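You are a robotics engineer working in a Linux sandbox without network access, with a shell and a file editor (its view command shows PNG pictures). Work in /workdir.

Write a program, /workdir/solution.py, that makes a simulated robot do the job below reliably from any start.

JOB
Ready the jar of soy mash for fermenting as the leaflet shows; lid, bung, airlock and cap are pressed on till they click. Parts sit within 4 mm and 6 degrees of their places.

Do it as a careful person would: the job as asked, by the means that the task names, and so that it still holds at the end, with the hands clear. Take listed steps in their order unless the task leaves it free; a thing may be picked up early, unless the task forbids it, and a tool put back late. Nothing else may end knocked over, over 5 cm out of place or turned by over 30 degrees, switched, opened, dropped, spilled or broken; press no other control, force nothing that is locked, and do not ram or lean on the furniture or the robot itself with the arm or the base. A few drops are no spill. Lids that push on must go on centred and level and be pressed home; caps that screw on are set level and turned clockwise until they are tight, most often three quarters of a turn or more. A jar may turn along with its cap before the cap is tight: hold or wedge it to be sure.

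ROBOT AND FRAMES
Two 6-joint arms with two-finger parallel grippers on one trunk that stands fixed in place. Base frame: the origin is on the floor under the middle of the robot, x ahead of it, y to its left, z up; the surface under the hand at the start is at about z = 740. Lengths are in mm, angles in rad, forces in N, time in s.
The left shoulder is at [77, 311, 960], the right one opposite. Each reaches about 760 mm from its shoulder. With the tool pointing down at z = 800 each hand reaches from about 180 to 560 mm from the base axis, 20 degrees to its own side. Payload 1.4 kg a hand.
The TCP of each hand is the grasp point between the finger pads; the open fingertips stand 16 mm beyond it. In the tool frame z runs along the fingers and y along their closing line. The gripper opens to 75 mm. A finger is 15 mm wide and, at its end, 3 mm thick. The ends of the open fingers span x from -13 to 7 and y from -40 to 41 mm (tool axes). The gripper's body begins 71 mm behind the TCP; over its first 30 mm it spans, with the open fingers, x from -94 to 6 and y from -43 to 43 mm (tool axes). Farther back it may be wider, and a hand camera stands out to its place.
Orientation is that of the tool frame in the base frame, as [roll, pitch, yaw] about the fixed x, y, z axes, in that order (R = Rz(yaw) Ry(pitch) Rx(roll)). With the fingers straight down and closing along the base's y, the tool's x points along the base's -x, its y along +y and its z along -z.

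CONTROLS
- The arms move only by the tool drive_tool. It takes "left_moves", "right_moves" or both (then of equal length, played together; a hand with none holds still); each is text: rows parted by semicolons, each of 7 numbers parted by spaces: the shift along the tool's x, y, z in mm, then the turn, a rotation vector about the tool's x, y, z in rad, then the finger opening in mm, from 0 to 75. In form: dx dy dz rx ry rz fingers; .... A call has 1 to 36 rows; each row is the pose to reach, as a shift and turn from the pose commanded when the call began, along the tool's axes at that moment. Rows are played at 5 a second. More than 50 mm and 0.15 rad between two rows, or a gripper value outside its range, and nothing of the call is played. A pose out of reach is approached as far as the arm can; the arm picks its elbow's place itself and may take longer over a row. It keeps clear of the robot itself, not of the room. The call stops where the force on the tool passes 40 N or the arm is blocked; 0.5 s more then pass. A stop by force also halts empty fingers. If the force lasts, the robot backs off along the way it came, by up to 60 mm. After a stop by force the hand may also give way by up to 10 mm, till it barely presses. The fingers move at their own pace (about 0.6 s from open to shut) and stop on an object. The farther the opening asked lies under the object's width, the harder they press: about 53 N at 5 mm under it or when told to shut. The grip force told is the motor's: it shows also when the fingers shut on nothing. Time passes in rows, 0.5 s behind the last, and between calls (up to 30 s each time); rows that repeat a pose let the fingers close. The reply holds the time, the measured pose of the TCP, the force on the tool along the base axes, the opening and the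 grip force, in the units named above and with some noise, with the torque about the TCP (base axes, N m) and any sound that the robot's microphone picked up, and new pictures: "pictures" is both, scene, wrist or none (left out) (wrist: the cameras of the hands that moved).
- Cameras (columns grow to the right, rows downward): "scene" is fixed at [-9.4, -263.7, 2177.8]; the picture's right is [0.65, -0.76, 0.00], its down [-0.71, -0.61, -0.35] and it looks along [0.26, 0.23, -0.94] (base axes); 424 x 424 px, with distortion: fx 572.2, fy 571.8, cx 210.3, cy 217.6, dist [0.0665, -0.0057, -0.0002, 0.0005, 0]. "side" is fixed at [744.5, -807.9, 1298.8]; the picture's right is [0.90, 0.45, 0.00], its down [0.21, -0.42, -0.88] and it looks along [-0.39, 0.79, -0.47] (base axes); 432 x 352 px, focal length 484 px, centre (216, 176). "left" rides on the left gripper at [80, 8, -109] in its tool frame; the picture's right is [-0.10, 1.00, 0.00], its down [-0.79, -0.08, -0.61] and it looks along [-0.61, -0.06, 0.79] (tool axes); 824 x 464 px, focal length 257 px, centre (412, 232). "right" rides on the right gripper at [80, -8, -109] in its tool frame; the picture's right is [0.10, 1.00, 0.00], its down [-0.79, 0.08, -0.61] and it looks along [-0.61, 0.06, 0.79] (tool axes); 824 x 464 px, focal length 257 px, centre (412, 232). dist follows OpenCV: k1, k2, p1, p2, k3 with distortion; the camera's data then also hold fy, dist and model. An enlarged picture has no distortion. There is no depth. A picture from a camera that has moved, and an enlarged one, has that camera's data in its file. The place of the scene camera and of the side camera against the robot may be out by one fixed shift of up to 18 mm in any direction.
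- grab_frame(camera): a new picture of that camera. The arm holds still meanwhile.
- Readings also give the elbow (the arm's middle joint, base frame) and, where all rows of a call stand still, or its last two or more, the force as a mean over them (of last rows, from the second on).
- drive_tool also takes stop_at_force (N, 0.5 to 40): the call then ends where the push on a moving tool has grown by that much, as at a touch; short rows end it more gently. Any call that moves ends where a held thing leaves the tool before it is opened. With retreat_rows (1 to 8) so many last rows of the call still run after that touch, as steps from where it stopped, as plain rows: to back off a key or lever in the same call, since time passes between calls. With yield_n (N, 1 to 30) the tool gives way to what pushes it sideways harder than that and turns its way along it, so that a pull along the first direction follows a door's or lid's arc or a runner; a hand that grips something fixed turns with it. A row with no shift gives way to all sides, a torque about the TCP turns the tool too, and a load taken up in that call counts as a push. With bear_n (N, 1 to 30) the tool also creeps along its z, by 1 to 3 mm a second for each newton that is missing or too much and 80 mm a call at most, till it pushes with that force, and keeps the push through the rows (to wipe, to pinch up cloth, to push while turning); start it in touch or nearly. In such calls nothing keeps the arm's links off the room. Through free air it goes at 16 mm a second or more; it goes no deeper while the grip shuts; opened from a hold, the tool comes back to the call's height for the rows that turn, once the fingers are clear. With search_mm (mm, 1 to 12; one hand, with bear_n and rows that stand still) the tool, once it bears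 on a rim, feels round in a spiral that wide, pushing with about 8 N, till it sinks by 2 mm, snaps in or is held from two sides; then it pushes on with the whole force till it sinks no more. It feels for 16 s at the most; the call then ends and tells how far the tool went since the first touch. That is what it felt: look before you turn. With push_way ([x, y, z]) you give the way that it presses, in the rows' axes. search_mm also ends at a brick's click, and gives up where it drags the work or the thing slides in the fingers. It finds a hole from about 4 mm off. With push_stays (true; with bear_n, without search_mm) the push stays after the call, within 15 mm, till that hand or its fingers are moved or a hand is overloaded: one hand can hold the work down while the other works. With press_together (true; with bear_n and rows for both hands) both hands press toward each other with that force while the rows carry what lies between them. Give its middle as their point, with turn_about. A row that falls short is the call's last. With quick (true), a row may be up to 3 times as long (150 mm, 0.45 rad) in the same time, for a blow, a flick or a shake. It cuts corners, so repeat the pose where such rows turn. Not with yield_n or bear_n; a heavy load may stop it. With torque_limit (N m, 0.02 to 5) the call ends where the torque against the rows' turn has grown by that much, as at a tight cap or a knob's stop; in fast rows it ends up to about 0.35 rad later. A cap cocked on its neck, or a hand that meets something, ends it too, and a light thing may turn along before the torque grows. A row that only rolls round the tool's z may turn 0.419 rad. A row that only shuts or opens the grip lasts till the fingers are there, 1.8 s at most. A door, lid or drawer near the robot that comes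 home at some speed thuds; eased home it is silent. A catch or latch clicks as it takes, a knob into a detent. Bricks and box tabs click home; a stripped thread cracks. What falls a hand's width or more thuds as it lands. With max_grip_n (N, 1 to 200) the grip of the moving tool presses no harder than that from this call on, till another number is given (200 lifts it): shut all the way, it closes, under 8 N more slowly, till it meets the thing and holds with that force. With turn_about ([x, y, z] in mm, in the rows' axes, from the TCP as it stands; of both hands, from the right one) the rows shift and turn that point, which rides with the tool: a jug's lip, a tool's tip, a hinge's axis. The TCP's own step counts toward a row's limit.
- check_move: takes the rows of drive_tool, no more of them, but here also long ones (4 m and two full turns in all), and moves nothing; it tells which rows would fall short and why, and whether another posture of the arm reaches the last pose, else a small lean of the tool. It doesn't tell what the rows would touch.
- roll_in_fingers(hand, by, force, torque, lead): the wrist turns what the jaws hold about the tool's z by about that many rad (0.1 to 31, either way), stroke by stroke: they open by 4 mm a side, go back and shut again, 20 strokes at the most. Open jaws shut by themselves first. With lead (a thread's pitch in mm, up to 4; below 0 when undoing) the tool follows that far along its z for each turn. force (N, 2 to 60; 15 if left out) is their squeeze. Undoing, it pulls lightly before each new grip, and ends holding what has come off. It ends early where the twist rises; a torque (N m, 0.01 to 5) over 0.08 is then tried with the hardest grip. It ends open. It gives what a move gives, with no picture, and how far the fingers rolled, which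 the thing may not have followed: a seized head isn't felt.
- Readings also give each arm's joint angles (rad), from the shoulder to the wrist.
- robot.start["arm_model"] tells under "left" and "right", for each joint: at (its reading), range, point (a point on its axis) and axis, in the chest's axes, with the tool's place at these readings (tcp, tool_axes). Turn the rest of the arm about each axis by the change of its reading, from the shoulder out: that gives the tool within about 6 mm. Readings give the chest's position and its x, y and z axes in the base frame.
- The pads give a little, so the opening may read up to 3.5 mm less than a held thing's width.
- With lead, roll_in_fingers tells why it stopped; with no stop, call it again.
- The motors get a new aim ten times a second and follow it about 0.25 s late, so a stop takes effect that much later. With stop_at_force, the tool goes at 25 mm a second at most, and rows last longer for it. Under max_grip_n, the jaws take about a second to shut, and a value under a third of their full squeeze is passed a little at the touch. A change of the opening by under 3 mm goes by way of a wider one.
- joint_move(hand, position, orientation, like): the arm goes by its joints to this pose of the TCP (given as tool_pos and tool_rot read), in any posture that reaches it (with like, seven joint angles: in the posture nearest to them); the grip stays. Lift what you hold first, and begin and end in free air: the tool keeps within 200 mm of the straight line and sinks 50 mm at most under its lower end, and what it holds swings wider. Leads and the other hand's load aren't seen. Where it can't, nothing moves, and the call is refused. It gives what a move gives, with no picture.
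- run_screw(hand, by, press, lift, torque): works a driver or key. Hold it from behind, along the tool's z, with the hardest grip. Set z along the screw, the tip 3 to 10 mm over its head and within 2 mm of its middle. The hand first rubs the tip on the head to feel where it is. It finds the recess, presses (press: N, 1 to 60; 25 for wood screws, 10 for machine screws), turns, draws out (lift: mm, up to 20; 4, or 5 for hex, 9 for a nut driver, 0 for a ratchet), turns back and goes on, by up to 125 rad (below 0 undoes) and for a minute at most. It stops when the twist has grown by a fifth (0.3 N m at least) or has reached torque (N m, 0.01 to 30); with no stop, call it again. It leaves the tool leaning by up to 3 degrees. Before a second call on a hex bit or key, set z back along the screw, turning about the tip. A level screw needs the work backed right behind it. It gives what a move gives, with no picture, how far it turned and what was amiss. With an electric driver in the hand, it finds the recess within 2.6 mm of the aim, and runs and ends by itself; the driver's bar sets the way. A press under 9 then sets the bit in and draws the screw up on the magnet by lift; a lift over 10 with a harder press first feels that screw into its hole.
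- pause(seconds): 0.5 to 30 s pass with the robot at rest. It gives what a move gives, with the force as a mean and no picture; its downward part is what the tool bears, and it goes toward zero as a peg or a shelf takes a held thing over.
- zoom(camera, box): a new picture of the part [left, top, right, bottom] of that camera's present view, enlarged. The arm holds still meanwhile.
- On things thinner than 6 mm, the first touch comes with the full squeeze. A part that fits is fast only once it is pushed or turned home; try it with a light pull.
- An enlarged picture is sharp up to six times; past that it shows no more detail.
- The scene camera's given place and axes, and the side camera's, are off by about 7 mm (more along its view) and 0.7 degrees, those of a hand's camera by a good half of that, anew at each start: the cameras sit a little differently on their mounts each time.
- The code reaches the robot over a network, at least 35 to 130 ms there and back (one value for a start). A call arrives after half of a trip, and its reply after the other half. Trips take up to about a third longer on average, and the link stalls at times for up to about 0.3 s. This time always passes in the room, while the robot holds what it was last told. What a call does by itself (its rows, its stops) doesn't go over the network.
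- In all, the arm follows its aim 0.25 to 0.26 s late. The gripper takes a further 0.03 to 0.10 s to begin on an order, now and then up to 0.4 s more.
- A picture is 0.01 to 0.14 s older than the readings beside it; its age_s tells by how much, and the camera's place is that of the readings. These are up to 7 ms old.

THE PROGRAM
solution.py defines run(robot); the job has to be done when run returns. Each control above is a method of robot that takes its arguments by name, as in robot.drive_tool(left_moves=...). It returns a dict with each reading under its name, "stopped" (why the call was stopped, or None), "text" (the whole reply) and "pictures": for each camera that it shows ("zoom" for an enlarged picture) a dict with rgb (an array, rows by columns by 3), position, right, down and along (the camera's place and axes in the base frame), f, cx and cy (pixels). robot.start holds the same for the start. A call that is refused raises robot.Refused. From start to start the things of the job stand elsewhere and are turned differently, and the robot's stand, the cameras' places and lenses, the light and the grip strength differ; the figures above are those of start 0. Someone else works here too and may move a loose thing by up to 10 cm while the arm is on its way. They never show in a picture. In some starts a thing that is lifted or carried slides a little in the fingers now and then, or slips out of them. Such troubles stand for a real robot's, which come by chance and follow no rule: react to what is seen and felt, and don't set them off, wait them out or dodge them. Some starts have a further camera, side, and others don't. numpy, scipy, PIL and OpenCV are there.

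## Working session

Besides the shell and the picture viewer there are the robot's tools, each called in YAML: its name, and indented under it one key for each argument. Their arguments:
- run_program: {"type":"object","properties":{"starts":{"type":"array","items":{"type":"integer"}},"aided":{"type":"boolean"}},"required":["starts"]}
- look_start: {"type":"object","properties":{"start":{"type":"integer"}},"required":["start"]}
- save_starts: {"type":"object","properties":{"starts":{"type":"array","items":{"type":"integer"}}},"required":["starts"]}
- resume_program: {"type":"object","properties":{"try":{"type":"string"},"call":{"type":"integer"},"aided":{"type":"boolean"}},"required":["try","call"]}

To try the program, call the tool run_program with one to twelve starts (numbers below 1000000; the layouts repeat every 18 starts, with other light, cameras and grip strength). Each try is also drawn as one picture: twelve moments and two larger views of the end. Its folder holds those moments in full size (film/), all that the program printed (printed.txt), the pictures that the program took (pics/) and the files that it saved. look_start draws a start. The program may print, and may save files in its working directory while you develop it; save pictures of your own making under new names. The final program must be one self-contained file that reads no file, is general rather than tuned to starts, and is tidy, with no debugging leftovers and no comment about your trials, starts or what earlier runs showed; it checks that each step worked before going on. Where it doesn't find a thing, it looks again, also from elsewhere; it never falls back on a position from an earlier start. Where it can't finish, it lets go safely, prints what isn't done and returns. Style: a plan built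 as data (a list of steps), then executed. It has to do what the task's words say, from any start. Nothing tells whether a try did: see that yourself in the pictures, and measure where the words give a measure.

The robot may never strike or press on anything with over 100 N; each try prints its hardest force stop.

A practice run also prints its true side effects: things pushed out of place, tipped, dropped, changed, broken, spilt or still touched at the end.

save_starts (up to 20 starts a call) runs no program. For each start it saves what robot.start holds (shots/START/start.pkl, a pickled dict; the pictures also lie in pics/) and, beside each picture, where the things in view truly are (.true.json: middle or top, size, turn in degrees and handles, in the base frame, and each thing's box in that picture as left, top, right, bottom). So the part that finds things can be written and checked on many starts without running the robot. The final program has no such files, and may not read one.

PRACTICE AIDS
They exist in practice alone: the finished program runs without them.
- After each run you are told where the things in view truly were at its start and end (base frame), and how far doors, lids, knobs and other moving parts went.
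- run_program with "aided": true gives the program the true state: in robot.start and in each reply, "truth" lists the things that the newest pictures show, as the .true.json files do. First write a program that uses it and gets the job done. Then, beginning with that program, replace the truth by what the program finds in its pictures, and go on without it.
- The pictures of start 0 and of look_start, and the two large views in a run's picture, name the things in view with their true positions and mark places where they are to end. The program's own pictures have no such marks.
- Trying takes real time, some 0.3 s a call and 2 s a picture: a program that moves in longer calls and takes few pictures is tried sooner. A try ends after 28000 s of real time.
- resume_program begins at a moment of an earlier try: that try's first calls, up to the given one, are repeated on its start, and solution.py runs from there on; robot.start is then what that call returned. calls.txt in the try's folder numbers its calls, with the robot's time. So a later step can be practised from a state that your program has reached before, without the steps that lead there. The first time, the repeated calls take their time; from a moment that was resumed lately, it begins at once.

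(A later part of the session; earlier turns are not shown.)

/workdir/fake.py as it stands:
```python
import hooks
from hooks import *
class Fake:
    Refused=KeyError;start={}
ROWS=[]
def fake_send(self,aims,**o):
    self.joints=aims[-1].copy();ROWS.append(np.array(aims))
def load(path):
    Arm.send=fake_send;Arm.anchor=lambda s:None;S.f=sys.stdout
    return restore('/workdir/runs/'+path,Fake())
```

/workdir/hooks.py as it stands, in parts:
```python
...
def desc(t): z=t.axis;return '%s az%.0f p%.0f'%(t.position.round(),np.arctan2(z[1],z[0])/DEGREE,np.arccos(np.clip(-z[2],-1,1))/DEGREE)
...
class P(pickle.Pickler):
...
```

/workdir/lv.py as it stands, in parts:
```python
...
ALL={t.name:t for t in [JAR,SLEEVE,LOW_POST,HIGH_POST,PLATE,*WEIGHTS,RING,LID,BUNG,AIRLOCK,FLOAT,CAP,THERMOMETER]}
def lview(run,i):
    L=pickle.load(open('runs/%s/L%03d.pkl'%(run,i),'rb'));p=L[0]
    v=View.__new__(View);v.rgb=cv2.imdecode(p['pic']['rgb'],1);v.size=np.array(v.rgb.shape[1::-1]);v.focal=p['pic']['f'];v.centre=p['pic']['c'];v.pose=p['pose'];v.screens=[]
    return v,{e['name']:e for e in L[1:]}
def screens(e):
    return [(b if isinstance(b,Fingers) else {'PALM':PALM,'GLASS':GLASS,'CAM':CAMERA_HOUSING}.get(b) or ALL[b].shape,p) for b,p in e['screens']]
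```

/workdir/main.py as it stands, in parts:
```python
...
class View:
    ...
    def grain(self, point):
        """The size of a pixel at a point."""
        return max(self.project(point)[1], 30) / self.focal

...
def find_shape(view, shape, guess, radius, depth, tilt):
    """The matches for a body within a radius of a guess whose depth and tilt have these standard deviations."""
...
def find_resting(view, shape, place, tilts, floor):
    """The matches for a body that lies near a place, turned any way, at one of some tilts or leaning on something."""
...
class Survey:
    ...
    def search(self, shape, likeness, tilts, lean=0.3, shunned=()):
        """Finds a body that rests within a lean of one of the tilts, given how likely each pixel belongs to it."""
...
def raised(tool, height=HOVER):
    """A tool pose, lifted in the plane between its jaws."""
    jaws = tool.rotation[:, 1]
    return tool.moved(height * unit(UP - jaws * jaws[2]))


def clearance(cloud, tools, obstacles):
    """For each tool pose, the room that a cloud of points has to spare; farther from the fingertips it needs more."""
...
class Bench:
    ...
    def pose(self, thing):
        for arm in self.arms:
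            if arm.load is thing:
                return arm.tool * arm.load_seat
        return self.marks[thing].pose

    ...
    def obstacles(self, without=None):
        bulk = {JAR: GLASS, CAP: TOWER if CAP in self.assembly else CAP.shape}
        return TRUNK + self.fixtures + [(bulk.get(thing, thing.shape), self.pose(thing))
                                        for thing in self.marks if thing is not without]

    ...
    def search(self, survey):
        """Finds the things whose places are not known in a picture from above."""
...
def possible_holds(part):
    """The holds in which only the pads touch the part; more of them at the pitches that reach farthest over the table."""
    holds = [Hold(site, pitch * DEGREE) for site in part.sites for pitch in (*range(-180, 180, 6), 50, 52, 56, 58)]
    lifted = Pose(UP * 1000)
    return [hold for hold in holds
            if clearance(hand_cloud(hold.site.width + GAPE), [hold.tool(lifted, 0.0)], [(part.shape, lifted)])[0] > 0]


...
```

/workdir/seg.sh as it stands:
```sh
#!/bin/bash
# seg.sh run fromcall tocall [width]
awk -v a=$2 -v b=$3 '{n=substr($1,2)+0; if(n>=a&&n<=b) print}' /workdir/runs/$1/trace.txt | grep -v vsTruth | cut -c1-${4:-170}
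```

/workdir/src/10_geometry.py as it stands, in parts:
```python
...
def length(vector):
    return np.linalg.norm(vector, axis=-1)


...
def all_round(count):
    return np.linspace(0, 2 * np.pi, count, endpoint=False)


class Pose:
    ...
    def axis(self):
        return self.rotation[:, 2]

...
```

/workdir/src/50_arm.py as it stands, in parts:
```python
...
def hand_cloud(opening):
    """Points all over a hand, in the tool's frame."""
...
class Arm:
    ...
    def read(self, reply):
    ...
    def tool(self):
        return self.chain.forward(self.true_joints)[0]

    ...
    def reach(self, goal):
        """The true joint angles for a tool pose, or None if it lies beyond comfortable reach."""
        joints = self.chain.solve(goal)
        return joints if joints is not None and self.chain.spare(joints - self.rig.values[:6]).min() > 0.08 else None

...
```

View /tmp/a.png

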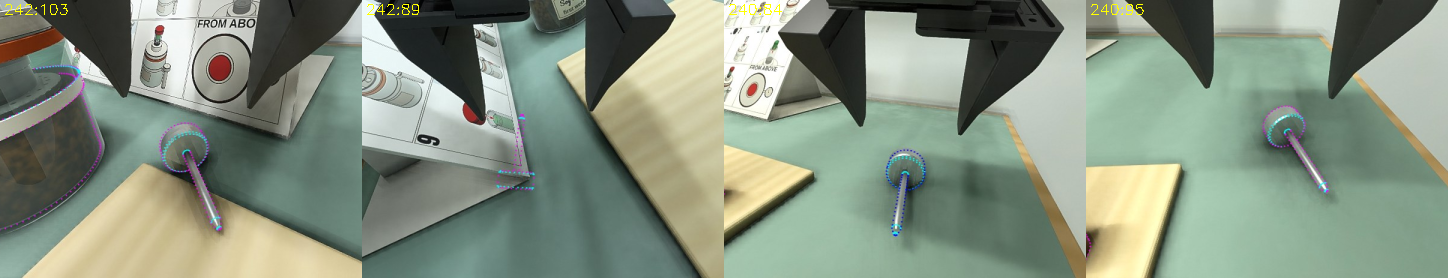

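```bash
cd /workdir; cat src/40_survey.py; cat src/35_world.py
```

```text
# ---------------------------------------------------------------------------------- the table from above

WORK_AREA = np.array(list(itertools.product(np.linspace(160, 810, 14), np.linspace(-720, 680, 29), [TABLE])))
BOARD_SIZE = np.array([190, 280])
BOARD_TOP = TABLE + 10


def work_area_in(view, heights):
    """The outline in a picture of the work area, at some heights over the table."""
    pixels, depth = view.project(np.vstack([WORK_AREA + height * UP for height in heights]))
    return cv2.convexHull(pixels[depth > 50].clip(0, view.size).astype(np.float32))[:, 0]


def take_overview(robot, camera, rig, posture=None):
    """One sharp picture of the work area, pieced together from enlargements by a camera that looks down on it."""
    frame = View(robot.grab_frame(camera=camera)["pictures"][camera], rig, posture)
    outline = work_area_in(frame, (0, 80))
    low, high = outline.min(0), outline.max(0)
    scale = max(frame.grain(frame.at_height((low + high) / 2, TABLE + 40)) / 0.8, 1)
    tile = frame.size / scale
    counts = np.maximum(np.ceil((high - low - 0.06 * tile) / (0.94 * tile)).astype(int), 1)
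    centre = (frame.centre + 0.5 - low) * scale
    mosaic = np.zeros((*((high - low) * scale).astype(int)[::-1], 3), np.uint8)
    for cell in itertools.product(*map(range, counts)):
        middle = (low + high) / 2 + (cell - (counts - 1) / 2) * 0.94 * tile
        first = np.clip(middle - tile / 2, 0, frame.size - tile)
        square = (first + np.array([[0, 0], [1, 0], [1, 1], [0, 1]]) * tile).astype(np.float32)
        if cv2.intersectConvexConvex(outline, square)[0] < 0.03 * tile.prod():
            continue
        piece = robot.zoom(camera=camera, box=[round(float(v)) for v in (*first, *(first + tile))])["pictures"]["zoom"]
        seen = frame.rgb[int(first[1]):int(first[1] + tile[1]), int(first[0]):int(first[0] + tile[0])]
        shrunk = cv2.resize(piece["rgb"], seen.shape[1::-1], interpolation=cv2.INTER_AREA)
        gain = 0.8 * np.median((seen + 1.0) / (shrunk + 1.0), (0, 1))
        ratio = frame.focal * scale / piece["f"]
        shift = centre - 0.5 - ratio * (np.array([piece["cx"], piece["cy"]]) - 0.5)
        cv2.warpAffine(cv2.transform(piece["rgb"], np.diag(gain)), np.c_[np.eye(2) * ratio, shift], mosaic.shape[1::-1],
                       mosaic, cv2.INTER_CUBIC, cv2.BORDER_TRANSPARENT)
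    return View({"rgb": mosaic, "f": frame.focal * scale, "cx": centre[0], "cy": centre[1]}, rig, posture)


def paint(picture, pixels, value):
    """Fills the hull of some pixels."""
    cv2.fillConvexPoly(picture, cv2.convexHull(np.round(pixels).clip(-20000, 20000).astype(np.int32)), value)


def largest_patches(mask, least):
    """The pixels of each connected patch that has at least so many, largest first."""
    _, labels, stats, _ = cv2.connectedComponentsWithStats(mask.astype(np.uint8))
    order = 1 + np.argsort(-stats[1:, cv2.CC_STAT_AREA])
    return [np.argwhere(labels == label)[:, ::-1] for label in order if stats[label, cv2.CC_STAT_AREA] >= least]


def highest_peaks(picture, width, count):
    """The rows and columns of a picture's highest local maxima."""
    peaks = np.argwhere(picture == cv2.dilate(picture, np.ones((width, width), np.uint8)))
    return peaks[np.argsort(-picture[tuple(peaks.T)])[:count]]


class Survey:
    """Searches an overview for things by colour and outline. What is found is struck from the search."""

    def __init__(self, view, arms):
        self.view, self.wood, self.paper = view, [], []
        logs = np.log(cv2.GaussianBlur(view.rgb, (0, 0), 1).astype(np.float32) + 5)
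        self.tints = np.dstack([logs[..., 0] - logs[..., 1], logs[..., 2] - logs[..., 1], logs[..., 1]])
        self.free = np.zeros(view.rgb.shape[:2], np.float32)
        paint(self.free, work_area_in(view, [0]), 1)
        self.grain = view.grain(view.at_height(view.size / 2, TABLE))
        grid = (np.mgrid[:16, :16].T + 0.5) * view.size / 16
        depths = view.project(view.at_height(grid.reshape(-1, 2), TABLE))[1].reshape(16, 16)
        self.grains = cv2.resize(np.float32(depths / view.focal).clip(max=2 * self.grain), view.size.tolist())
        samples = self.tints[::8, ::8][self.free[::8, ::8] > 0]
        cloth = np.percentile(samples, [25, 50, 50], axis=0).diagonal()
        for _ in range(12):
            cloth = np.average(samples, 0, np.exp(-0.5 * length((samples - cloth) / [0.05, 0.05, 0.4]) ** 2))
        self.tints -= cloth
        self.plain = self.thick(cv2.morphologyEx(logs, cv2.MORPH_GRADIENT, np.ones((3, 3), np.uint8)).max(-1) < 0.05, 48)
        self.ground = np.max([CLOTH.likeness(self.tints), WOOD.likeness(self.tints), self.plain], 0)
        table = np.vstack(largest_patches(self.thick(CLOTH.likeness(self.tints) * self.free > 0.7, 15), 20000 / self.grain ** 2))
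        self.free[:] = 0
        paint(self.free, table, 1)
        for arm in arms:
            self.strike_arm(arm)

    def thick(self, mask, width):
        """The parts of a mask that are at least so many mm wide."""
        core = cv2.distanceTransform(mask.astype(np.uint8), cv2.DIST_L2, 5) * self.grains > width / 2
        return (cv2.distanceTransform((~core).astype(np.uint8), cv2.DIST_L2, 5) - 1) * self.grains <= width / 2

    def strike(self, shape, pose):
        """Takes the place of a body from the search; a ring leaves its middle free."""
        pixels = self.view.project(pose.outward(shape.skin))[0].reshape(-1, 16, 2)
        for i in range(16):
            paint(self.free, pixels[:, [i - 1, i]].reshape(-1, 2), 0)

    def strike_arm(self, arm):
        """Takes all that an arm hides from the search."""
        hand = hand_cloud(arm.width)
        pieces = [(arm.tool.outward(hand[part]), 25) for part in (hand[:, 0] < 10, hand[:, 0] >= 10)]
        for points, margin in pieces + [(link, 55) for link in arm.chain.links(arm.true_joints)]:
            pixels, depth = self.view.project(np.vstack([points + margin * heading(side) for side in all_round(8)]))
            if depth.min() > 20:
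                paint(self.free, pixels, 0)

    def find_boards(self):
        """Finds a board to each side, as the rectangle of its size that stands out most from the green cloth."""
        redness = self.tints[..., 0].clip(0, 0.15) * self.free
        grid = np.dstack(np.meshgrid(np.arange(-400, 400, 2), np.arange(-700, 700, 2), 0))
        ranked = [], []
        for rotation in (turn(angle * DEGREE * UP) for angle in range(-30, 31, 2)):
            points = Pose([480, 0, BOARD_TOP], rotation).outward(grid)
            plan = cv2.remap(redness, np.float32(self.view.project(points)[0]), None, cv2.INTER_LINEAR)
            inner, whole, outer = (cv2.boxFilter(plan, -1, (BOARD_SIZE // 2 + rim).tolist(), normalize=False) for rim in (-16, 0, 16))
            for side, found in zip((1, -1), ranked):
                score = (2 * whole - inner - outer) * (points[..., 1] * side > 0) * (abs(points[..., 0] - 500) < 150)
                board = Pose(points.reshape(-1, 3)[score.argmax()], rotation)
                found.append((score.max(), board))
        corners = np.array([[*(BOARD_SIZE * signs), 0] for signs in itertools.product((-0.5, 0.5), repeat=2)])
        self.wood = [self.view.project(most_promising(found, 1)[0].outward(corners))[0] for found in ranked]

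    def find_leaflet(self):
        pale = PAPER.likeness(self.tints) * ~self.plain * self.free
        for corners in self.wood:
            paint(pale, corners + 0.05 * (corners - corners.mean(0)), 0)
        for pixels in largest_patches(self.thick(~self.thick(pale < 0.4, 4), 7), 8000 / self.grain ** 2):
            points = self.view.at_height(pixels, TABLE)
            if np.percentile(points[:, 0], 1) > 520 and np.ptp(points[:, 1]) > 200:
                paint(self.free, pixels, 0)
                self.paper = [pixels[::20]]
                return

    def boards(self):
        """The wooden boards, as (box, pose) pairs."""
        rectangles = [cv2.minAreaRect(self.view.at_height(pixels, BOARD_TOP)[:, :2].astype(np.float32)) for pixels in self.wood]
        return [(Box(*sides, 20), Pose([*middle, TABLE], turn(angle * DEGREE * UP))) for middle, sides, angle in rectangles]

    def fixtures(self):
        """The boards, and the leaflet that leans back behind the jar, as (box, pose) pairs."""
        fixtures = self.boards()
        for pixels in self.paper:
            points = self.view.at_height(pixels, TABLE)
            front = np.percentile(points[:, 0], 1)
            across = points[points[:, 0] < front + 40, 1]
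            foot = Pose([front, (across.min() + across.max()) / 2, TABLE], turn([0, 15 * DEGREE, 0]))
            fixtures.append((Box(100, np.ptp(across), 280), foot * Pose([50, 0, 140])))
        return fixtures

    def floor(self, view, shape, pose):
        """The height of the ground under a body that a view shows at a pose, and whether that ground is level."""
        place = set_down(view, shape, pose, TABLE + 5).at(shape.middle)
        aside = min([board.distance(frame.inward(place) * [1, 1, 0]) for board, frame in self.boards()], default=0)
        return BOARD_TOP if aside < 0 else TABLE, aside <= -10 or aside > shape.radius + 8

    def landmark(self, view, shape, pose, lean):
        """A landmark for a body that a view shows at a pose, right to about a lean, set down on what lies under it."""
        floor, level = self.floor(view, shape, pose)
        if level and abs(pose.axis[2]) > np.cos(lean):
            return Landmark(set_down(view, shape, turned(shape, pose, UP * np.sign(pose.axis[2])), floor), 20, 0.5, 0.005)
        return Landmark(set_down(view, shape, pose, floor), 20, 4, 0.25)

    def likely_places(self, shape, likeness, count):
        """The pixels around which most of a colour lies, in a patch of a body's size with bare ground about it."""
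        def blur(picture, reach):
            return cv2.GaussianBlur(cv2.resize(picture, None, fx=0.25, fy=0.25, interpolation=cv2.INTER_AREA),
                                    (0, 0), reach / self.grain / 4)

        score = blur(likeness, 0.75 * shape.radius) * blur(self.ground, 1.5 * shape.size) ** 2
        return [4 * peak[::-1] + 1.5 for peak in highest_peaks(score, 7, count) if score[tuple(peak)] > 0.002]

    def mean_at(self, picture, pixels):
        columns, rows = np.clip(np.round(pixels), 0, self.view.size - 1).astype(int).T
        return picture[rows, columns].mean()

    def best_match(self, shape, likeness, ranked, lean, shunned=(), apart=True):
        """Refines the most promising poses, and keeps the one whose edges and colour agree best."""
        best, most = NO_MATCH, 0.15
        for pose in most_promising(ranked, 5):
            match = fit_edges(self.view, shape, pose, 10 + 70 * lean, lean)
            middle = self.view.project(match.pose.at(shape.middle))[0]
            if match.quality < 0.4 or any(length(self.view.at_height(middle, place[2]) - place) < 15 for place in shunned):
                continue
            inside = self.view.project(match.pose.outward(shape.filling))[0]
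            _, rim, normals, _ = self.view.edges(shape, match.pose, 3)
            open_ground = np.maximum(*(self.mean_at(self.ground, rim + side * normals) for side in (4, -4))) if apart else 1
            merit = match.quality * np.sqrt(self.mean_at(likeness, inside) * open_ground) * (1.15 if match.pose.tilt < 0.5 else 1)
            if merit > most:
                best, most = match, merit
        return best

    def search(self, shape, likeness, tilts, lean=0.3, shunned=()):
        """Finds a body that rests within a lean of one of the tilts, given how likely each pixel belongs to it."""
        likeness = (1 - self.ground) * likeness
        likeness *= self.free * np.where(self.thick(likeness > 0.2, 2.7 * shape.radius), 0.1, 1)
        ranked, floor = [], TABLE + 5
        for pixel in self.likely_places(shape, likeness, 6):
            place = self.view.at_height(pixel, floor + min(shape.middle, 1.2 * shape.radius))
            poses = [resting(shape, place, axis, floor) for axis in tilted_axes(tilts, shape.size)]
            ranked += slide_outlines(self.view, shape, poses, 0.8 * shape.size, likeness)
        return self.best_match(shape, likeness, ranked, lean, shunned)

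    def search_sleeve(self, jar):
        """Finds the sleeve on its circle round the jar."""
        likeness = SLEEVE.colour.likeness(self.tints) * np.maximum(self.free, 0.5)
        poses = [Pose(jar.position + SLEEVE_OFFSET * heading(side)) for side in all_round(60)]
        ranked = [slide_outlines(self.view, SLEEVE.shape, [pose], 4, likeness)[0] for pose in poses]
        return self.best_match(SLEEVE.shape, likeness, ranked, 0.02, apart=False)
class Landmark:
    """A body at rest, with what was believed of its pose before any picture measured it."""

    def __init__(self, pose, sideways=20.0, height=5.0, tilt=0.3):
        self.pose = self.belief = pose
        self.spread = np.array([sideways, sideways, height, tilt, tilt, tilt])


class Calibration:
    """Estimates the rigs' unknowns, each picture's own error and the landmarks' poses from all sightings."""

    def __init__(self, rigs):
        self.rigs, self.landmarks, self.sightings = rigs, [], {}
        self.adjust()

    @staticmethod
    def sensitivity(camera, effect, landmark):
        """How a landmark's pose before a camera changes with the rig's, the picture's and its own unknowns."""
        lever = np.eye(6)
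        lever[:3, 3:] = -skew(landmark.pose.position - camera.position)
        return np.hstack([-lever @ effect, -lever, np.eye(6)])

    def uncertainty(self, view, landmark):
        """The covariance of a landmark's pose as the camera of a view would see it."""
        owners = view.rig, view, landmark
        covariance = np.diag(np.concatenate([owner.spread for owner in owners]) ** 2)
        known = np.concatenate([[owner in self.slots] * len(owner.spread) for owner in owners])
        columns = np.concatenate([self.slots[owner] for owner in owners if owner in self.slots])
        covariance[np.ix_(known, known)] = self.covariance[np.ix_(columns, columns)]
        jacobian = self.sensitivity(*view.rig.camera(view.posture), landmark)
        return jacobian @ covariance @ jacobian.T

    def surprise(self, view, landmark, match):
        """The squared distance of a match from a landmark, in standard deviations."""
        error = misfit(landmark.pose, match.pose)
        return error @ np.linalg.solve(self.uncertainty(view, landmark) + match.covariance, error)

    def add(self, view, landmark, match):
        if landmark not in self.landmarks:
            self.landmarks.append(landmark)
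        to_camera = np.kron(np.eye(2), view.pose.rotation.T)
        whitening = np.linalg.inv(np.linalg.cholesky(to_camera @ match.covariance @ to_camera.T))
        self.sightings.setdefault(view, []).append((landmark, view.pose.inverse() * match.pose, whitening))

    def adjust(self):
        """Three Gauss-Newton steps, the later ones distrusting sightings that do not fit."""
        owners = [*self.rigs, *self.sightings, *self.landmarks]
        ends = np.cumsum([len(owner.spread) for owner in owners])
        self.slots = {owner: np.arange(end - len(owner.spread), end) for owner, end in zip(owners, ends)}
        spread = np.concatenate([owner.spread for owner in owners])
        for leniency in (1e4, 50.0, 20.0):
            pull = ([rig.usual - rig.values for rig in self.rigs] + [-view.values for view in self.sightings]
                    + [misfit(mark.pose, mark.belief) for mark in self.landmarks])
            normal, gradient = np.eye(len(spread)), np.concatenate(pull) / spread
            for view, sightings in self.sightings.items():
                camera, effect = view.rig.camera(view.posture)
                camera = camera.moved(view.values[:3], view.values[3:])
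                to_camera = np.kron(np.eye(2), camera.rotation.T)
                for landmark, seen, whitening in sightings:
                    columns = np.concatenate([self.slots[owner] for owner in (view.rig, view, landmark)])
                    error = whitening @ to_camera @ misfit(landmark.pose, camera * seen)
                    jacobian = whitening @ to_camera @ self.sensitivity(camera, effect, landmark) * spread[columns]
                    trust = 1 / (1 + error @ error / leniency)
                    normal[np.ix_(columns, columns)] += trust * jacobian.T @ jacobian
                    gradient[columns] += trust * jacobian.T @ error
            step = np.linalg.solve(normal, gradient) * spread
            for owner in [*self.rigs, *self.sightings]:
                owner.values = owner.values + step[self.slots[owner]]
            for landmark in self.landmarks:
                landmark.pose = landmark.pose.moved(*step[self.slots[landmark]].reshape(2, 3))
        self.covariance = np.linalg.inv(normal) * np.outer(spread, spread)
        for view in self.sightings:
            view.pose = view.rig.camera(view.posture)[0].moved(view.values[:3], view.values[3:])
```

```bash
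cd /workdir; sed -n 150,367p src/20_vision.py
```

```text
        return np.concatenate([flat, np.ones_like(flat[..., :1])], -1) @ self.pose.rotation.T

    def at_height(self, pixels, height):
        ray = self.ray(pixels)
        return self.pose.position + ray * ((height - self.pose.position[2]) / ray[..., 2])[..., None]

    def grain(self, point):
        """The size of a pixel at a point."""
        return max(self.project(point)[1], 30) / self.focal

    def sample(self, pixels):
        grid = pixels.reshape(len(pixels), -1, 2).astype(np.float32)
        colours = cv2.remap(self.rgb, grid, None, cv2.INTER_LINEAR, borderMode=cv2.BORDER_REPLICATE)
        return colours.reshape(pixels.shape[:-1] + (3,)).astype(np.float32)

    def shows(self, points):
        pixels, depth = self.project(points)
        shown = (pixels > 3).all(1) & (pixels < self.size - 4).all(1) & (depth > 20)
        for body, pose in self.screens:
            shown[shown] = ~body.hides(pose.inward(self.pose.position), pose.inward(points[shown]))
        return shown

    def edges(self, shape, pose, spacing):
        """A body's edges in this picture: their points, pixels, normals and weights."""
        step = max(spacing * self.grain(pose.at(shape.middle)), shape.radius / 25)
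        points, tangents, contour = shape.edges(pose.inward(self.pose.position), step)
        points = pose.outward(points)
        shown = self.shows(points)
        points, tangents = points[shown], tangents[shown] @ pose.rotation.T
        pixels, depth = self.project(points)
        along = self.project(points + 0.1 * tangents)[0] - pixels
        weights = np.minimum(length(along) * depth / (0.1 * self.focal), 1) * np.where(contour[shown], 1, 0.3)
        return points, pixels, unit(along)[:, ::-1] * [-1, 1], weights

    def nearest_edges(self, pixels, normals, reach):
        """How far along each normal the picture's most likely edge lies, and how clear that is (0 to 1)."""
        pace = max(0.5, reach / 12)
        across = np.arange(-int(reach / pace) - 4, int(reach / pace) + 5) * pace
        along = np.linspace(-1, 1, 5)[:, None] * max(2, reach / 4) * (normals[:, None, ::-1] * [1, -1])
        profiles = self.sample((pixels[:, None] + across[:, None] * normals[:, None])[:, :, None] + along[:, None])
        blur = max(0.9 / pace, 1.0)
        contrast = length(gaussian_filter1d(profiles.mean(2), blur, axis=1, order=1)) * blur * 2.5
        left, peak, right = contrast[:, :-2], contrast[:, 1:-1], contrast[:, 2:]
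        offsets = across[1:-1] + pace * np.clip(0.5 * (left - right) / np.minimum(left - 2 * peak + right, -1e-6), -0.5, 0.5)
        clarity = ((peak >= left) & (peak > right) & (abs(offsets) <= reach)) * peak ** 2 / (peak ** 2 + 20 ** 2)
        best = np.arange(len(pixels)), np.argmax(clarity * np.sqrt(peak) * np.exp(-1.4 * (offsets / reach) ** 2), 1)
        return offsets[best], clarity[best]


@dataclass
class Match:
    """A body's pose as one picture shows it, its covariance (shift, turn), and the share of its edges that agree."""

    pose: Pose
    covariance: np.ndarray
    quality: float


NO_MATCH = Match(Pose(np.zeros(3)), np.eye(6), 0.0)


def best_of(matches):
    return max(matches, key=lambda match: match.quality)


def misfit(pose, other):
    """The shift and the swing of the axis that lead from one pose of a part to another."""
    return np.r_[other.position - pose.position, swing(pose.axis, other.axis)]


def fit_edges(view, shape, start, depth, tilt):
    """Refines a body's pose until its edges lie on those of the picture; it starts right to about a depth and a tilt."""
    pose, grain = start, view.grain(start.at(shape.middle))
    prior = np.diag(np.repeat([20.0, tilt], 3) ** -2)
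    prior[:3, :3] += np.outer(*[unit(start.at(shape.middle) - view.pose.position) / depth] * 2)
    widest = np.clip(0.05 * shape.size / grain + 1 / grain, 4, 20)
    for reach in (*np.geomspace(widest, 2.5, 5), 2.5):
        points, pixels, normals, weights = view.edges(shape, pose, 3)
        if weights.sum() < 8:
            return NO_MATCH
        offsets, clarity = view.nearest_edges(pixels, normals, reach)
        middle = pose.at(shape.middle)
        slant = (normals * (pixels - view.centre)).sum(1) / view.focal
        gradient = (np.c_[normals, -slant] * (view.focal / view.project(points)[1])[:, None]) @ view.pose.rotation.T
        jacobian = np.c_[gradient, np.cross(points - middle, gradient)]
        pull, step = np.r_[start.at(shape.middle) - middle, swing(pose.axis, start.axis)], np.zeros(6)
        for scale in np.array([2, 1.4, 1, 1]) * reach / 3:
            trust = weights * clarity / (1 + ((offsets - jacobian @ step) / scale) ** 2) ** 2
            trust *= min(1, 15 / max(trust.sum(), 1e-6)) / (reach / 6) ** 2
            normal = jacobian.T @ (jacobian * trust[:, None])
            step = np.linalg.solve(normal + prior, jacobian.T @ (trust * offsets) + prior @ pull)
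        axis = turn(step[3:]) @ pose.axis
        pose = Pose.along(middle + step[:3] - shape.middle * axis, axis)
    agree = (abs(offsets - jacobian @ step) < 1.1) * np.minimum(clarity / 0.15, 1)
    quality = weights @ agree / (weights.sum() + 3)
    mistaken_edges = np.repeat([0.1, 0.5 * DEGREE], 3) + np.repeat([8, 6 * DEGREE], 3) * max(0.68 - quality, 0)
    mistaken_size = np.r_[middle - view.pose.position, 0, 0, 0] * (0.008 + (0.4 * grain + 0.05) / shape.radius)
    covariance = (np.linalg.inv(normal + np.diag(np.repeat([50.0, 1.0], 3) ** -2))
                  + np.diag(mistaken_edges ** 2) + np.outer(mistaken_size, mistaken_size))
    if shape.clear:  # its inner edges can be taken for its outer ones
        nod = 4 * DEGREE * unit(np.cross(axis, middle - view.pose.position))
        covariance += block_diag(np.outer(axis, axis), np.outer(nod, nod))
    to_foot = np.block([[np.eye(3), skew(shape.middle * axis)], [np.zeros((3, 3)), np.eye(3)]])
    return Match(pose, to_foot @ covariance @ to_foot.T, quality)


def slide_outlines(view, shape, poses, radius, likeness=None):
    """Slides each pose's outline over the picture, up to a radius; gives (score, pose) for its best place.

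    A likeness map, if given, tells for each pixel how well its colour suits the body.
    """
    middle = poses[0].at(shape.middle)
    grain = view.grain(middle)
    shrink = min(1.0, 45 * grain / max(shape.size, 22))
    room = int(radius / grain * shrink) + 1
    half = int(2.2 * shape.size / grain * shrink) + room + 2
    corner = view.project(middle)[0] * shrink - half
    smooth = cv2.GaussianBlur(view.rgb, (0, 0), 0.45 / shrink) if shrink < 0.8 else view.rgb

    def cut(picture):
        return cv2.warpAffine(picture, np.c_[np.eye(2) * shrink, -corner], (2 * half + 1,) * 2, borderMode=cv2.BORDER_REPLICATE)

    def windows(pixels):
        cells = np.clip(np.round(pixels * shrink - corner).astype(int) - room, 0, 2 * (half - room))
        return [np.s_[y:y + 2 * room + 1, x:x + 2 * room + 1] for x, y in cells]

    patch = cv2.GaussianBlur(cut(smooth).astype(np.float32), (0, 0), 0.9)
    suits = None if likeness is None else cut(likeness)
    dx, dy = cv2.Sobel(patch, -1, 1, 0) / 8, cv2.Sobel(patch, -1, 0, 1) / 8
    xx, yy, xy = (dx * dx).sum(2), (dy * dy).sum(2), (dx * dy).sum(2)
    cosines, sines = (cv2.GaussianBlur(part / (xx + yy + 4 ** 2), (0, 0), 0.8) for part in (xx - yy, 2 * xy))
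    results = []
    for pose in poses:
        _, pixels, normals, weights = view.edges(shape, pose, 2.5 / shrink)
        score = np.zeros((2 * room + 1,) * 2, np.float32)
        for window, (nx, ny), weight in zip(windows(pixels), normals.tolist(), weights.tolist()):
            score += weight * (nx * nx - ny * ny) * cosines[window] + weight * 2 * nx * ny * sines[window]
        if suits is not None:
            score *= np.mean([suits[window] for window in windows(view.project(pose.outward(shape.filling))[0])], 0)
        pixel, depth = view.project(pose.at(shape.middle))
        _, best, _, cell = cv2.minMaxLoc(score)
        place = view.pose.position + view.ray(pixel + (np.array(cell) - room) / shrink) * depth
        results.append((best / (weights.sum() + 8), pose.moved(place - pose.at(shape.middle))))
    return results


def most_promising(results, count):
    """The poses with the highest scores, leaving out those that are much like a better one."""
    poses = []
    for _, pose in sorted(results, key=lambda result: -result[0]):
        if len(poses) < count and all(length(misfit(pose, better) * np.repeat([1, 25], 3)) > 3 for better in poses):
            poses.append(pose)
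    return poses


def turned(shape, pose, axis):
    """A body's pose, turned about its middle to another axis."""
    return Pose.along(pose.at(shape.middle) - shape.middle * axis, axis)


def resting(shape, place, axis, floor):
    """The pose of a body with its bulk over a place and its lowest point at a height."""
    pose = Pose.along(place - shape.bulk * axis, axis)
    return pose.moved(UP * (floor - shape.lowest(pose)[2]))


def set_down(view, shape, pose, floor):
    """A body's pose, slid along the line of sight until it rests on a floor."""
    middle = pose.at(shape.middle)
    place = view.at_height(view.project(middle)[0], floor + middle[2] - shape.lowest(pose)[2])
    return pose.moved(place - middle)


def tilted_axes(tilts, count):
    """Directions all round at some tilts, given in degrees; so many if they are level, else as far apart."""
    return [heading(side) * np.sin(tilt) + UP * np.cos(tilt)
            for tilt in np.multiply(tilts, DEGREE) for side in all_round(max(round(count * np.sin(tilt)), 1))]


def find_shape(view, shape, guess, radius, depth, tilt):
    """The matches for a body within a radius of a guess whose depth and tilt have these standard deviations."""
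    outward = guess.at(shape.middle) - view.pose.position
    depths = int(min(2.5 * depth / length(outward), 0.16) / 0.04)
    leans = [0, 8, 16, 24][:1 + int(tilt / (3.5 * DEGREE))]
    poses = [turned(shape, guess, guess.rotation @ axis) for axis in tilted_axes(leans, 43)]
    poses = [pose.moved(outward * 0.04 * k) for pose in poses for k in sorted(range(-depths, depths + 1), key=abs)]
    starts = [pose for pose in most_promising(slide_outlines(view, shape, poses, radius), 3)
              if length(misfit(guess, pose) * np.repeat([1, shape.size], 3)) > 0.8]
    return [fit_edges(view, shape, pose, max(depth, 2), max(tilt, 0.5 * DEGREE)) for pose in [guess] + starts]


def find_resting(view, shape, place, tilts, floor):
    """The matches for a body that lies near a place, turned any way, at one of some tilts or leaning on something."""
    axes = tilted_axes([*tilts, *[12, 24] * (0 in tilts)], 2 * shape.size)
    results = slide_outlines(view, shape, [resting(shape, place, axis, floor) for axis in axes], 25)
    place = set_down(view, shape, most_promising(results, 1)[0], floor).at(shape.bulk)
    results += slide_outlines(view, shape, [resting(shape, place, axis, floor) for axis in axes], 12)
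    matches = [fit_edges(view, shape, pose, 8, 0.1) for pose in most_promising(results, 12)]
    best = best_of(matches).pose
    matches += find_shape(view, shape, Pose.along(best.at(2 * shape.bulk), -best.axis), 6, 6, 0.1)
    return [NO_MATCH] + [match for match in matches if abs(np.subtract(match.pose.tilt / DEGREE, tilts)).min() < 32]


def find_fingertips(view, tool, opening):
    """Where in the tool's frame the camera must be, to see both dark fingertips where its picture has them."""
    points, normals = [], []
    for side in 1, -1:
        tip, back = (tool.outward(Fingers(opening).section(side, back)) for back in (0, 9))
        for start, end in itertools.pairwise([back[2], tip[2], tip[0], tip[1], back[1]]):
            points += list(np.linspace(start, end, 7)[1:-1])
            normals += [side * unit(view.project(end)[0] - view.project(start)[0])[::-1] * [1, -1]] * 5
    shift, normals = np.zeros(3), np.array(normals) / view.grain(tool.position)
    for pace in 1.0, 0.25:
        shifts = shift + pace * np.array(list(itertools.product(range(-12, 13), repeat=3)))
        pixels = view.project(np.array(points) - shifts[:, None])[0]
        outside, inside = (view.sample(pixels + way * (pace + 0.2) * normals).mean(2) + 20 for way in (1, -1))
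        shift = shifts[np.sqrt(np.log(outside / inside).clip(0, 0.8)).sum(1).argmax()]
    return tool.inward(view.pose.position + shift)
```

```bash
cd /workdir; cat lv.py; cat > /tmp/c.py <<'E'
from fake import *
b=load('076_start242/ck9.pkl');a=b.arms[1];T=THERMOMETER;P=b.pose(T)
print(P.position,P.axis*100,[(f.position,bx.size) for bx,f in b.fixtures],b.pose(JAR).position)
obs=b.obstacles(without=T);names=['trunk']*4+['board','board','leaflet']+[t.name for t in b.marks if t is not T]
R=[]
for h in possible_holds(T):
    for sp in np.arctan2(P.axis[1],P.axis[0])+all_round(30):
        t=h.tool(P,sp)
        if t.axis[2]>-0.03 or abs(t.rotation[2,1])>0.45 or a.reach(t) is None: continue
        g=[clearance(hand_cloud(h.site.width+10),[t,raised(t,20)],[o]).min() for o in obs]
        R.append((round(min(g),1),names[np.argmin(g)],h.site.height,round(h.pitch/DEGREE),desc(t),a.reach(raised(t)) is not None))
for r in sorted(R)[::-1][:12]: print(r)
E
PYTHONPATH=$PYTHONPATH:/workdir python3 /tmp/c.py
```

```text
from ld import *
ALL={t.name:t for t in [JAR,SLEEVE,LOW_POST,HIGH_POST,PLATE,*WEIGHTS,RING,LID,BUNG,AIRLOCK,FLOAT,CAP,THERMOMETER]}
def lview(run,i):
    L=pickle.load(open('runs/%s/L%03d.pkl'%(run,i),'rb'));p=L[0]
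    v=View.__new__(View);v.rgb=cv2.imdecode(p['pic']['rgb'],1);v.size=np.array(v.rgb.shape[1::-1]);v.focal=p['pic']['f'];v.centre=p['pic']['c'];v.pose=p['pose'];v.screens=[]
    return v,{e['name']:e for e in L[1:]}
def screens(e):
    return [(b if isinstance(b,Fingers) else {'PALM':PALM,'GLASS':GLASS,'CAM':CAMERA_HOUSING}.get(b) or ALL[b].shape,p) for b,p in e['screens']]
[ 554.7 -275.6  755.2] [57.5 81.8 -0.2] [(array([485.5, 148.9, 740. ]), np.float64(168.5847300106591)), (array([ 480.6, -346.7,  740. ]), np.float64(168.37322398814848)), (array([734.9, -67.3, 862.3]), np.float64(265.73928510795366))] [ 522.  -122.   738.8]
(np.float64(1.0), 'trunk', 60.5, 126, '[ 588. -231.  764.] az73 p38', True)
(np.float64(0.3), 'board', 28, 132, '[ 570. -260.  762.] az80 p48', False)
(np.float64(-0.1), 'board', 60.5, 126, '[ 587. -230.  764.] az57 p36', True)
(np.float64(-0.6), 'board', 60.5, 120, '[ 587. -230.  764.] az57 p30', True)
(np.float64(-1.0), 'board', 40, 126, '[ 576. -248.  764.] az73 p38', True)
(np.float64(-1.1), 'board', 60.5, 114, '[ 588. -229.  765.] az58 p24', True)
(np.float64(-1.3), 'board', 40, 120, '[ 577. -247.  764.] az77 p32', True)
(np.float64(-1.4), 'board', 28, 114, '[ 571. -257.  764.] az82 p27', False)
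(np.float64(-1.5), 'board', 60.5, 108, '[ 588. -228.  765.] az59 p18', True)
(np.float64(-1.6), 'board', 28, 120, '[ 570. -257.  764.] az77 p32', True)
(np.float64(-1.7), 'board', 28, 132, '[ 569. -259.  763.] az69 p44', True)
(np.float64(-1.7), 'board', 28, 126, '[ 570. -258.  764.] az73 p38', True)
```

```bash
cd /workdir; cat > /tmp/c.py <<'E'
from lv import *
np.set_printoptions(precision=1,suppress=True)
import glob,re
for tr in sorted(glob.glob('runs/076_*/trace.txt')+glob.glob('runs/059_*/trace.txt')):
    L=open(tr).read().split('\n')
    for i,l in enumerate(L):
        if 'not where it was' in l and 'look L' in L[i-1]:
            n=int(re.search(r'look L(\d+)',L[i-1])[1]);name=re.search(r'the (.*) is not',l)[1];run=tr.split('/')[1]
            if '212' in run or '206' in run: continue
            v,E=lview(run,n);e=E[name];v.screens=screens(e);T=ALL[name];g=e['guess']
            print(run,n,name,'guess',g.position,g.axis*100,'dist',length(g.position-v.pose.position).round(),'grain',round(v.grain(g.position),2))
            for nm,M in (('shape',find_shape(v,T.shape,g,25,6,0.1)),('rest',find_resting(v,T.shape,g.at(T.shape.bulk),T.rests,740))):
                for m in sorted(M,key=lambda m:-m.quality)[:2]: print('   ',nm,round(m.quality,2),m.pose.position,m.pose.axis*100)
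E
PYTHONPATH=$PYTHONPATH:/workdir python3 /tmp/c.py
```

```text
059_start210 56 bung guess [ 214.6 -534.9  754.7] [97.1 23.9  1.1] dist 199.0 grain 0.22
    shape 0.05 [ 238.4 -552.   761.7] [99.   8.8 10.8]
    shape 0.04 [ 239.4 -552.3  753.7] [98.4 12.4 12.7]
    rest 0.06 [ 283.9 -552.1  754.6] [-99.3  -8.9  -7.1]
    rest 0.06 [ 283.4 -551.5  754.3] [-98.7 -14.7  -6.2]
059_start210 58 bung guess [ 490.8 -485.1  755.5] [-49.1 -87.1  -2.2] dist 197.0 grain 0.22
    shape 0.06 [ 504.1 -515.3  760.4] [-37.2 -92.2 -10.7]
    shape 0.05 [ 503.5 -516.3  761. ] [-40.9 -91.2   4. ]
    rest 0.1 [ 464.4 -460.5  753.6] [  1.1 -99.3 -11.7]
    rest 0.08 [ 432.8 -512.5  754.7] [99.6 -4.4 -7.7]
076_start233 26 second weight guess [414.2 385.  750.3] [  0.1  -0.2 100. ] dist 175.0 grain 0.19
    shape 0.16 [410.9 404.1 732.8] [-13.5  23.6  96.2]
    shape 0.15 [415.1 405.9 728.8] [-11.1  15.2  98.2]
    rest 0.18 [402.1 398.9 749.1] [  5.3 -49.4  86.8]
    rest 0.18 [411.3 405.4 741.7] [-29.6 -33.7  89.4]
076_start238 15 first weight guess [460.6 284.8 750.1] [  0.1   0.1 100. ] dist 183.0 grain 0.19
    shape 0.24 [449.6 303.4 750.8] [ -1.9 -11.6  99.3]
    shape 0.23 [457. 304. 745.] [-10.7 -11.5  98.8]
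    rest 0.29 [456.4 301.6 759.9] [49.9 -0.5 86.7]
    rest 0.24 [451.6 303.6 749.1] [ -4.4 -11.7  99.2]
076_start240 84 thermometer guess [ 565.9 -477.8  755.1] [95.2 30.6 -0.1] dist 120.0 grain 0.33
    shape 0.76 [ 568.4 -477.3  756.8] [94.6 32.2 -1.4]
    shape 0.61 [ 572.9 -475.   737.8] [93.8 31.9 14. ]
    rest 0.6 [ 571.1 -475.4  731.4] [90.3 30.5 30.4]
    rest 0.59 [ 569.2 -476.1  730.7] [88.8 30.  35. ]
```

```bash
cd /workdir; awk '$1>=405 && $1<=455' runs/076_start239/kicks.txt | cut -d'|' -f1,2 | sed 's/ometer//' | cut -c1-110; ./seg.sh 076_start239 405 470 130 | grep -E "settle|look"
```

```text
408 l  0.0 0.0 0.0 -3.5 10.0 0.0 | -0.2 -1.0 1.2 -1.1 10.7 0.2 
409 l  0.0 0.0 0.0 -3.8 -0.0 0.0 | 1.7 -0.5 -0.8 -5.5 1.8 0.9 
410 l  0.0 0.0 0.0 3.1 2.6 0.0 | -0.4 -0.5 1.3 6.1 4.6 -0.4 
411 l  0.0 0.0 0.0 -4.2 -3.2 0.0 | -0.4 0.4 -0.2 -0.3 -3.1 -0.0 
412 l  0.0 0.0 0.0 -3.8 -1.3 0.0 | -0.5 -1.3 2.2 -2.2 1.3 0.5 
413 l  0.0 0.0 0.0 -4.2 -3.8 0.0 | -0.7 1.8 -2.5 -0.7 -6.7 0.7 
416 l  0.0 3.7 0.0 -5.4 -6.5 0.0 | -1.3 0.2 1.1 -3.7 -4.2 -1.6 
417 l  0.0 3.6 0.0 -3.1 -6.4 0.0 | -0.3 1.3 -1.1 0.8 -2.7 0.5 
418 l  0.0 0.0 0.0 -3.1 -4.4 0.0 | 0.4 0.1 3.0 -11.9 -6.2 -0.1 
419 l  0.0 0.0 0.0 5.9 2.9 0.0 | 1.4 -1.1 2.8 1.4 2.0 1.9 
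420 l  0.0 0.0 0.0 2.1 5.6 0.0 | -0.2 0.1 -1.2 4.0 3.6 -0.8 
423 l  0.0 0.0 0.0 1.2 3.6 0.0 | 0.1 1.0 -1.8 6.3 6.0 -0.5 
424 l  0.0 0.0 0.0 -3.2 -1.5 0.0 | 1.5 -0.0 7.6 -13.9 -1.8 0.7 
425 l  0.0 -3.5 0.0 3.8 5.0 0.0 | -1.9 -4.7 3.9 -0.6 3.1 0.9 
426 l  0.0 -0.0 0.0 -0.0 -3.2 0.0 | 0.1 1.9 -6.0 1.6 -7.5 -1.8 
427 l  0.0 0.0 0.0 4.4 3.2 0.0 | -0.3 -0.8 -3.3 12.0 0.3 -0.9 
428 l  0.0 0.0 0.0 -4.2 1.8 0.0 | 0.7 -1.9 4.7 -12.1 2.8 2.5 
429 l  0.0 0.0 0.0 2.6 1.7 0.0 | 1.3 0.5 -2.3 3.1 2.1 -0.1 
430 l  0.0 0.0 0.0 2.5 3.4 0.0 | -0.7 0.6 -0.4 -1.3 1.1 0.2 
431 l  0.0 0.0 0.0 3.8 0.0 0.0 | 0.7 0.5 -2.1 7.3 0.9 -1.3 
442 l  0.0 3.7 0.0 -5.6 -6.8 0.0 | -0.4 8.1 2.6 -7.4 -6.3 1.4 
443 l  0.0 -5.4 0.0 -1.0 -1.9 0.0 | 0.8 -4.7 2.5 -5.3 -3.8 -1.0 
444 l  0.0 -0.0 0.0 2.5 4.0 0.0 | -0.8 3.3 -5.3 3.6 4.8 -0.3 
445 l  0.0 -0.0 0.0 3.6 -2.6 0.0 | -1.6 -1.0 1.5 -1.0 -2.6 0.7 
446 l  0.0 -0.0 0.0 2.5 -4.2 0.0 | 1.7 0.3 -0.6 2.0 -3.5 -2.4 
447 l  0.0 -0.0 0.0 2.2 3.5 0.0 | 1.0 -1.2 4.2 5.6 4.4 2.8 
448 l  0.0 -4.0 0.0 -7.6 2.7 0.0 | -1.7 -8.6 8.6 -13.5 5.4 -0.2 
449 l  0.0 0.0 0.0 -2.7 -7.6 0.0 | 0.7 1.3 -1.8 -3.1 -2.9 -0.0 
450 l  0.0 0.0 0.0 2.2 -2.7 0.0 | -0.3 -1.9 4.4 -6.2 -4.1 2.1 
451 l  0.0 0.0 0.0 3.7 0.0 0.0 | 0.0 0.9 -8.2 7.5 -0.4 -1.5 
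452 l  0.0 0.0 0.0 4.4 0.0 0.0 | 1.0 -1.4 3.1 -1.9 0.2 -0.5 
453 l  0.0 0.0 0.0 3.9 3.1 0.0 | 1.1 2.4 -7.8 4.8 0.7 1.1 
[405 781] look L086 r mometer q0.61 d[-1.4  7.2  3.2]; sleeve q0.84 d[ 0.6 -1.7 -1.2]; lid q0.81; bung q0.77
[413 793] settle n=6 [ 0.2  0.  -0.7 -0.4  0.2 -0.3]
[414 793] look L087 l mometer q0.79 d[-0.2  0.3 -1. ]; sleeve q0.89 d[-0.1  0.2 -0. ]; jar q0.82; lid q0.79; bung q0.83
[415 793] look L088 r mometer q0.77 d[0.3 1.2 1. ]; sleeve q0.81 d[ 0.  -0.1 -0.3]; lid q0.79; bung q0.74
[420 801] settle n=5 [ 0.1  0.2 -0.5  0.7  0.5  0.3]
[421 801] look L089 l mometer q0.77 d[-0.6 -0.1 -0.9]; sleeve q0.84 d[-0.2  0.8 -0.2]; jar q0.82; lid q0.83; bung q0.85
[422 801] look L090 r mometer q0.75 d[0.5 0.5 0.8]; sleeve q0.78 d[-0.   0.1 -0.1]; lid q0.79; bung q0.57
[431 813] settle n=9 [-0.1  0.2 -1.4  0.7  0.7 -0.2]
[432 813] look L091 l mometer q0.76 d[-0.2  0.1 -1. ]; sleeve q0.84 d[-0.1  0.1 -0. ]; jar q0.81; lid q0.80; bung q0.87
[433 813] look L092 r mometer q0.73 d[0.4 0.8 0.9]; sleeve q0.78 d[ 0.  -0.  -0.1]; lid q0.82; bung q0.66
[439 824] look L093 l mometer q0.77 d[ 0.3 -2.5  0.8]; sleeve q0.85 d[ 0.5 -1.7  0.2]; jar q0.80; lid q0.88; bung q0.88
[440 824] look L094 r mometer q0.87 d[ 0.4 -0.9 -0.1]; sleeve q0.86 d[-0.2  0.6  0.4]; lid q0.82; bung q0.64
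[453 842] settle n=12 [-1.4  1.9 -3.2  0.7  0.5  0.2]
[454 842] look L095 l mometer q0.79 d[-0.7  0.7 -1.9]; sleeve q0.87 d[-0.1  0.8 -0.2]; jar q0.79; lid q0.84; bung q0.80
[455 842] look L096 r mometer q0.75 d[0.  2.  1.4]; sleeve q0.81 d[ 0.  -0.2 -0.3]; lid q0.78; bung q0.66
[467 858] settle n=12 [-0.4  0.4  0.4 -1.5  0.1  0.3]
[468 858] look L097 l mometer q0.75 d[-0.7  0.2 -1.2]; sleeve q0.86 d[-0.   0.1 -0. ]; jar q0.78; lid q0.85; bung q0.82
[469 858] look L098 r mometer q0.77 d[ 0.8 -0.3  0.9]; sleeve q0.80 d[-0.1  0.2 -0.1]; lid q0.76; bung q0.67
```

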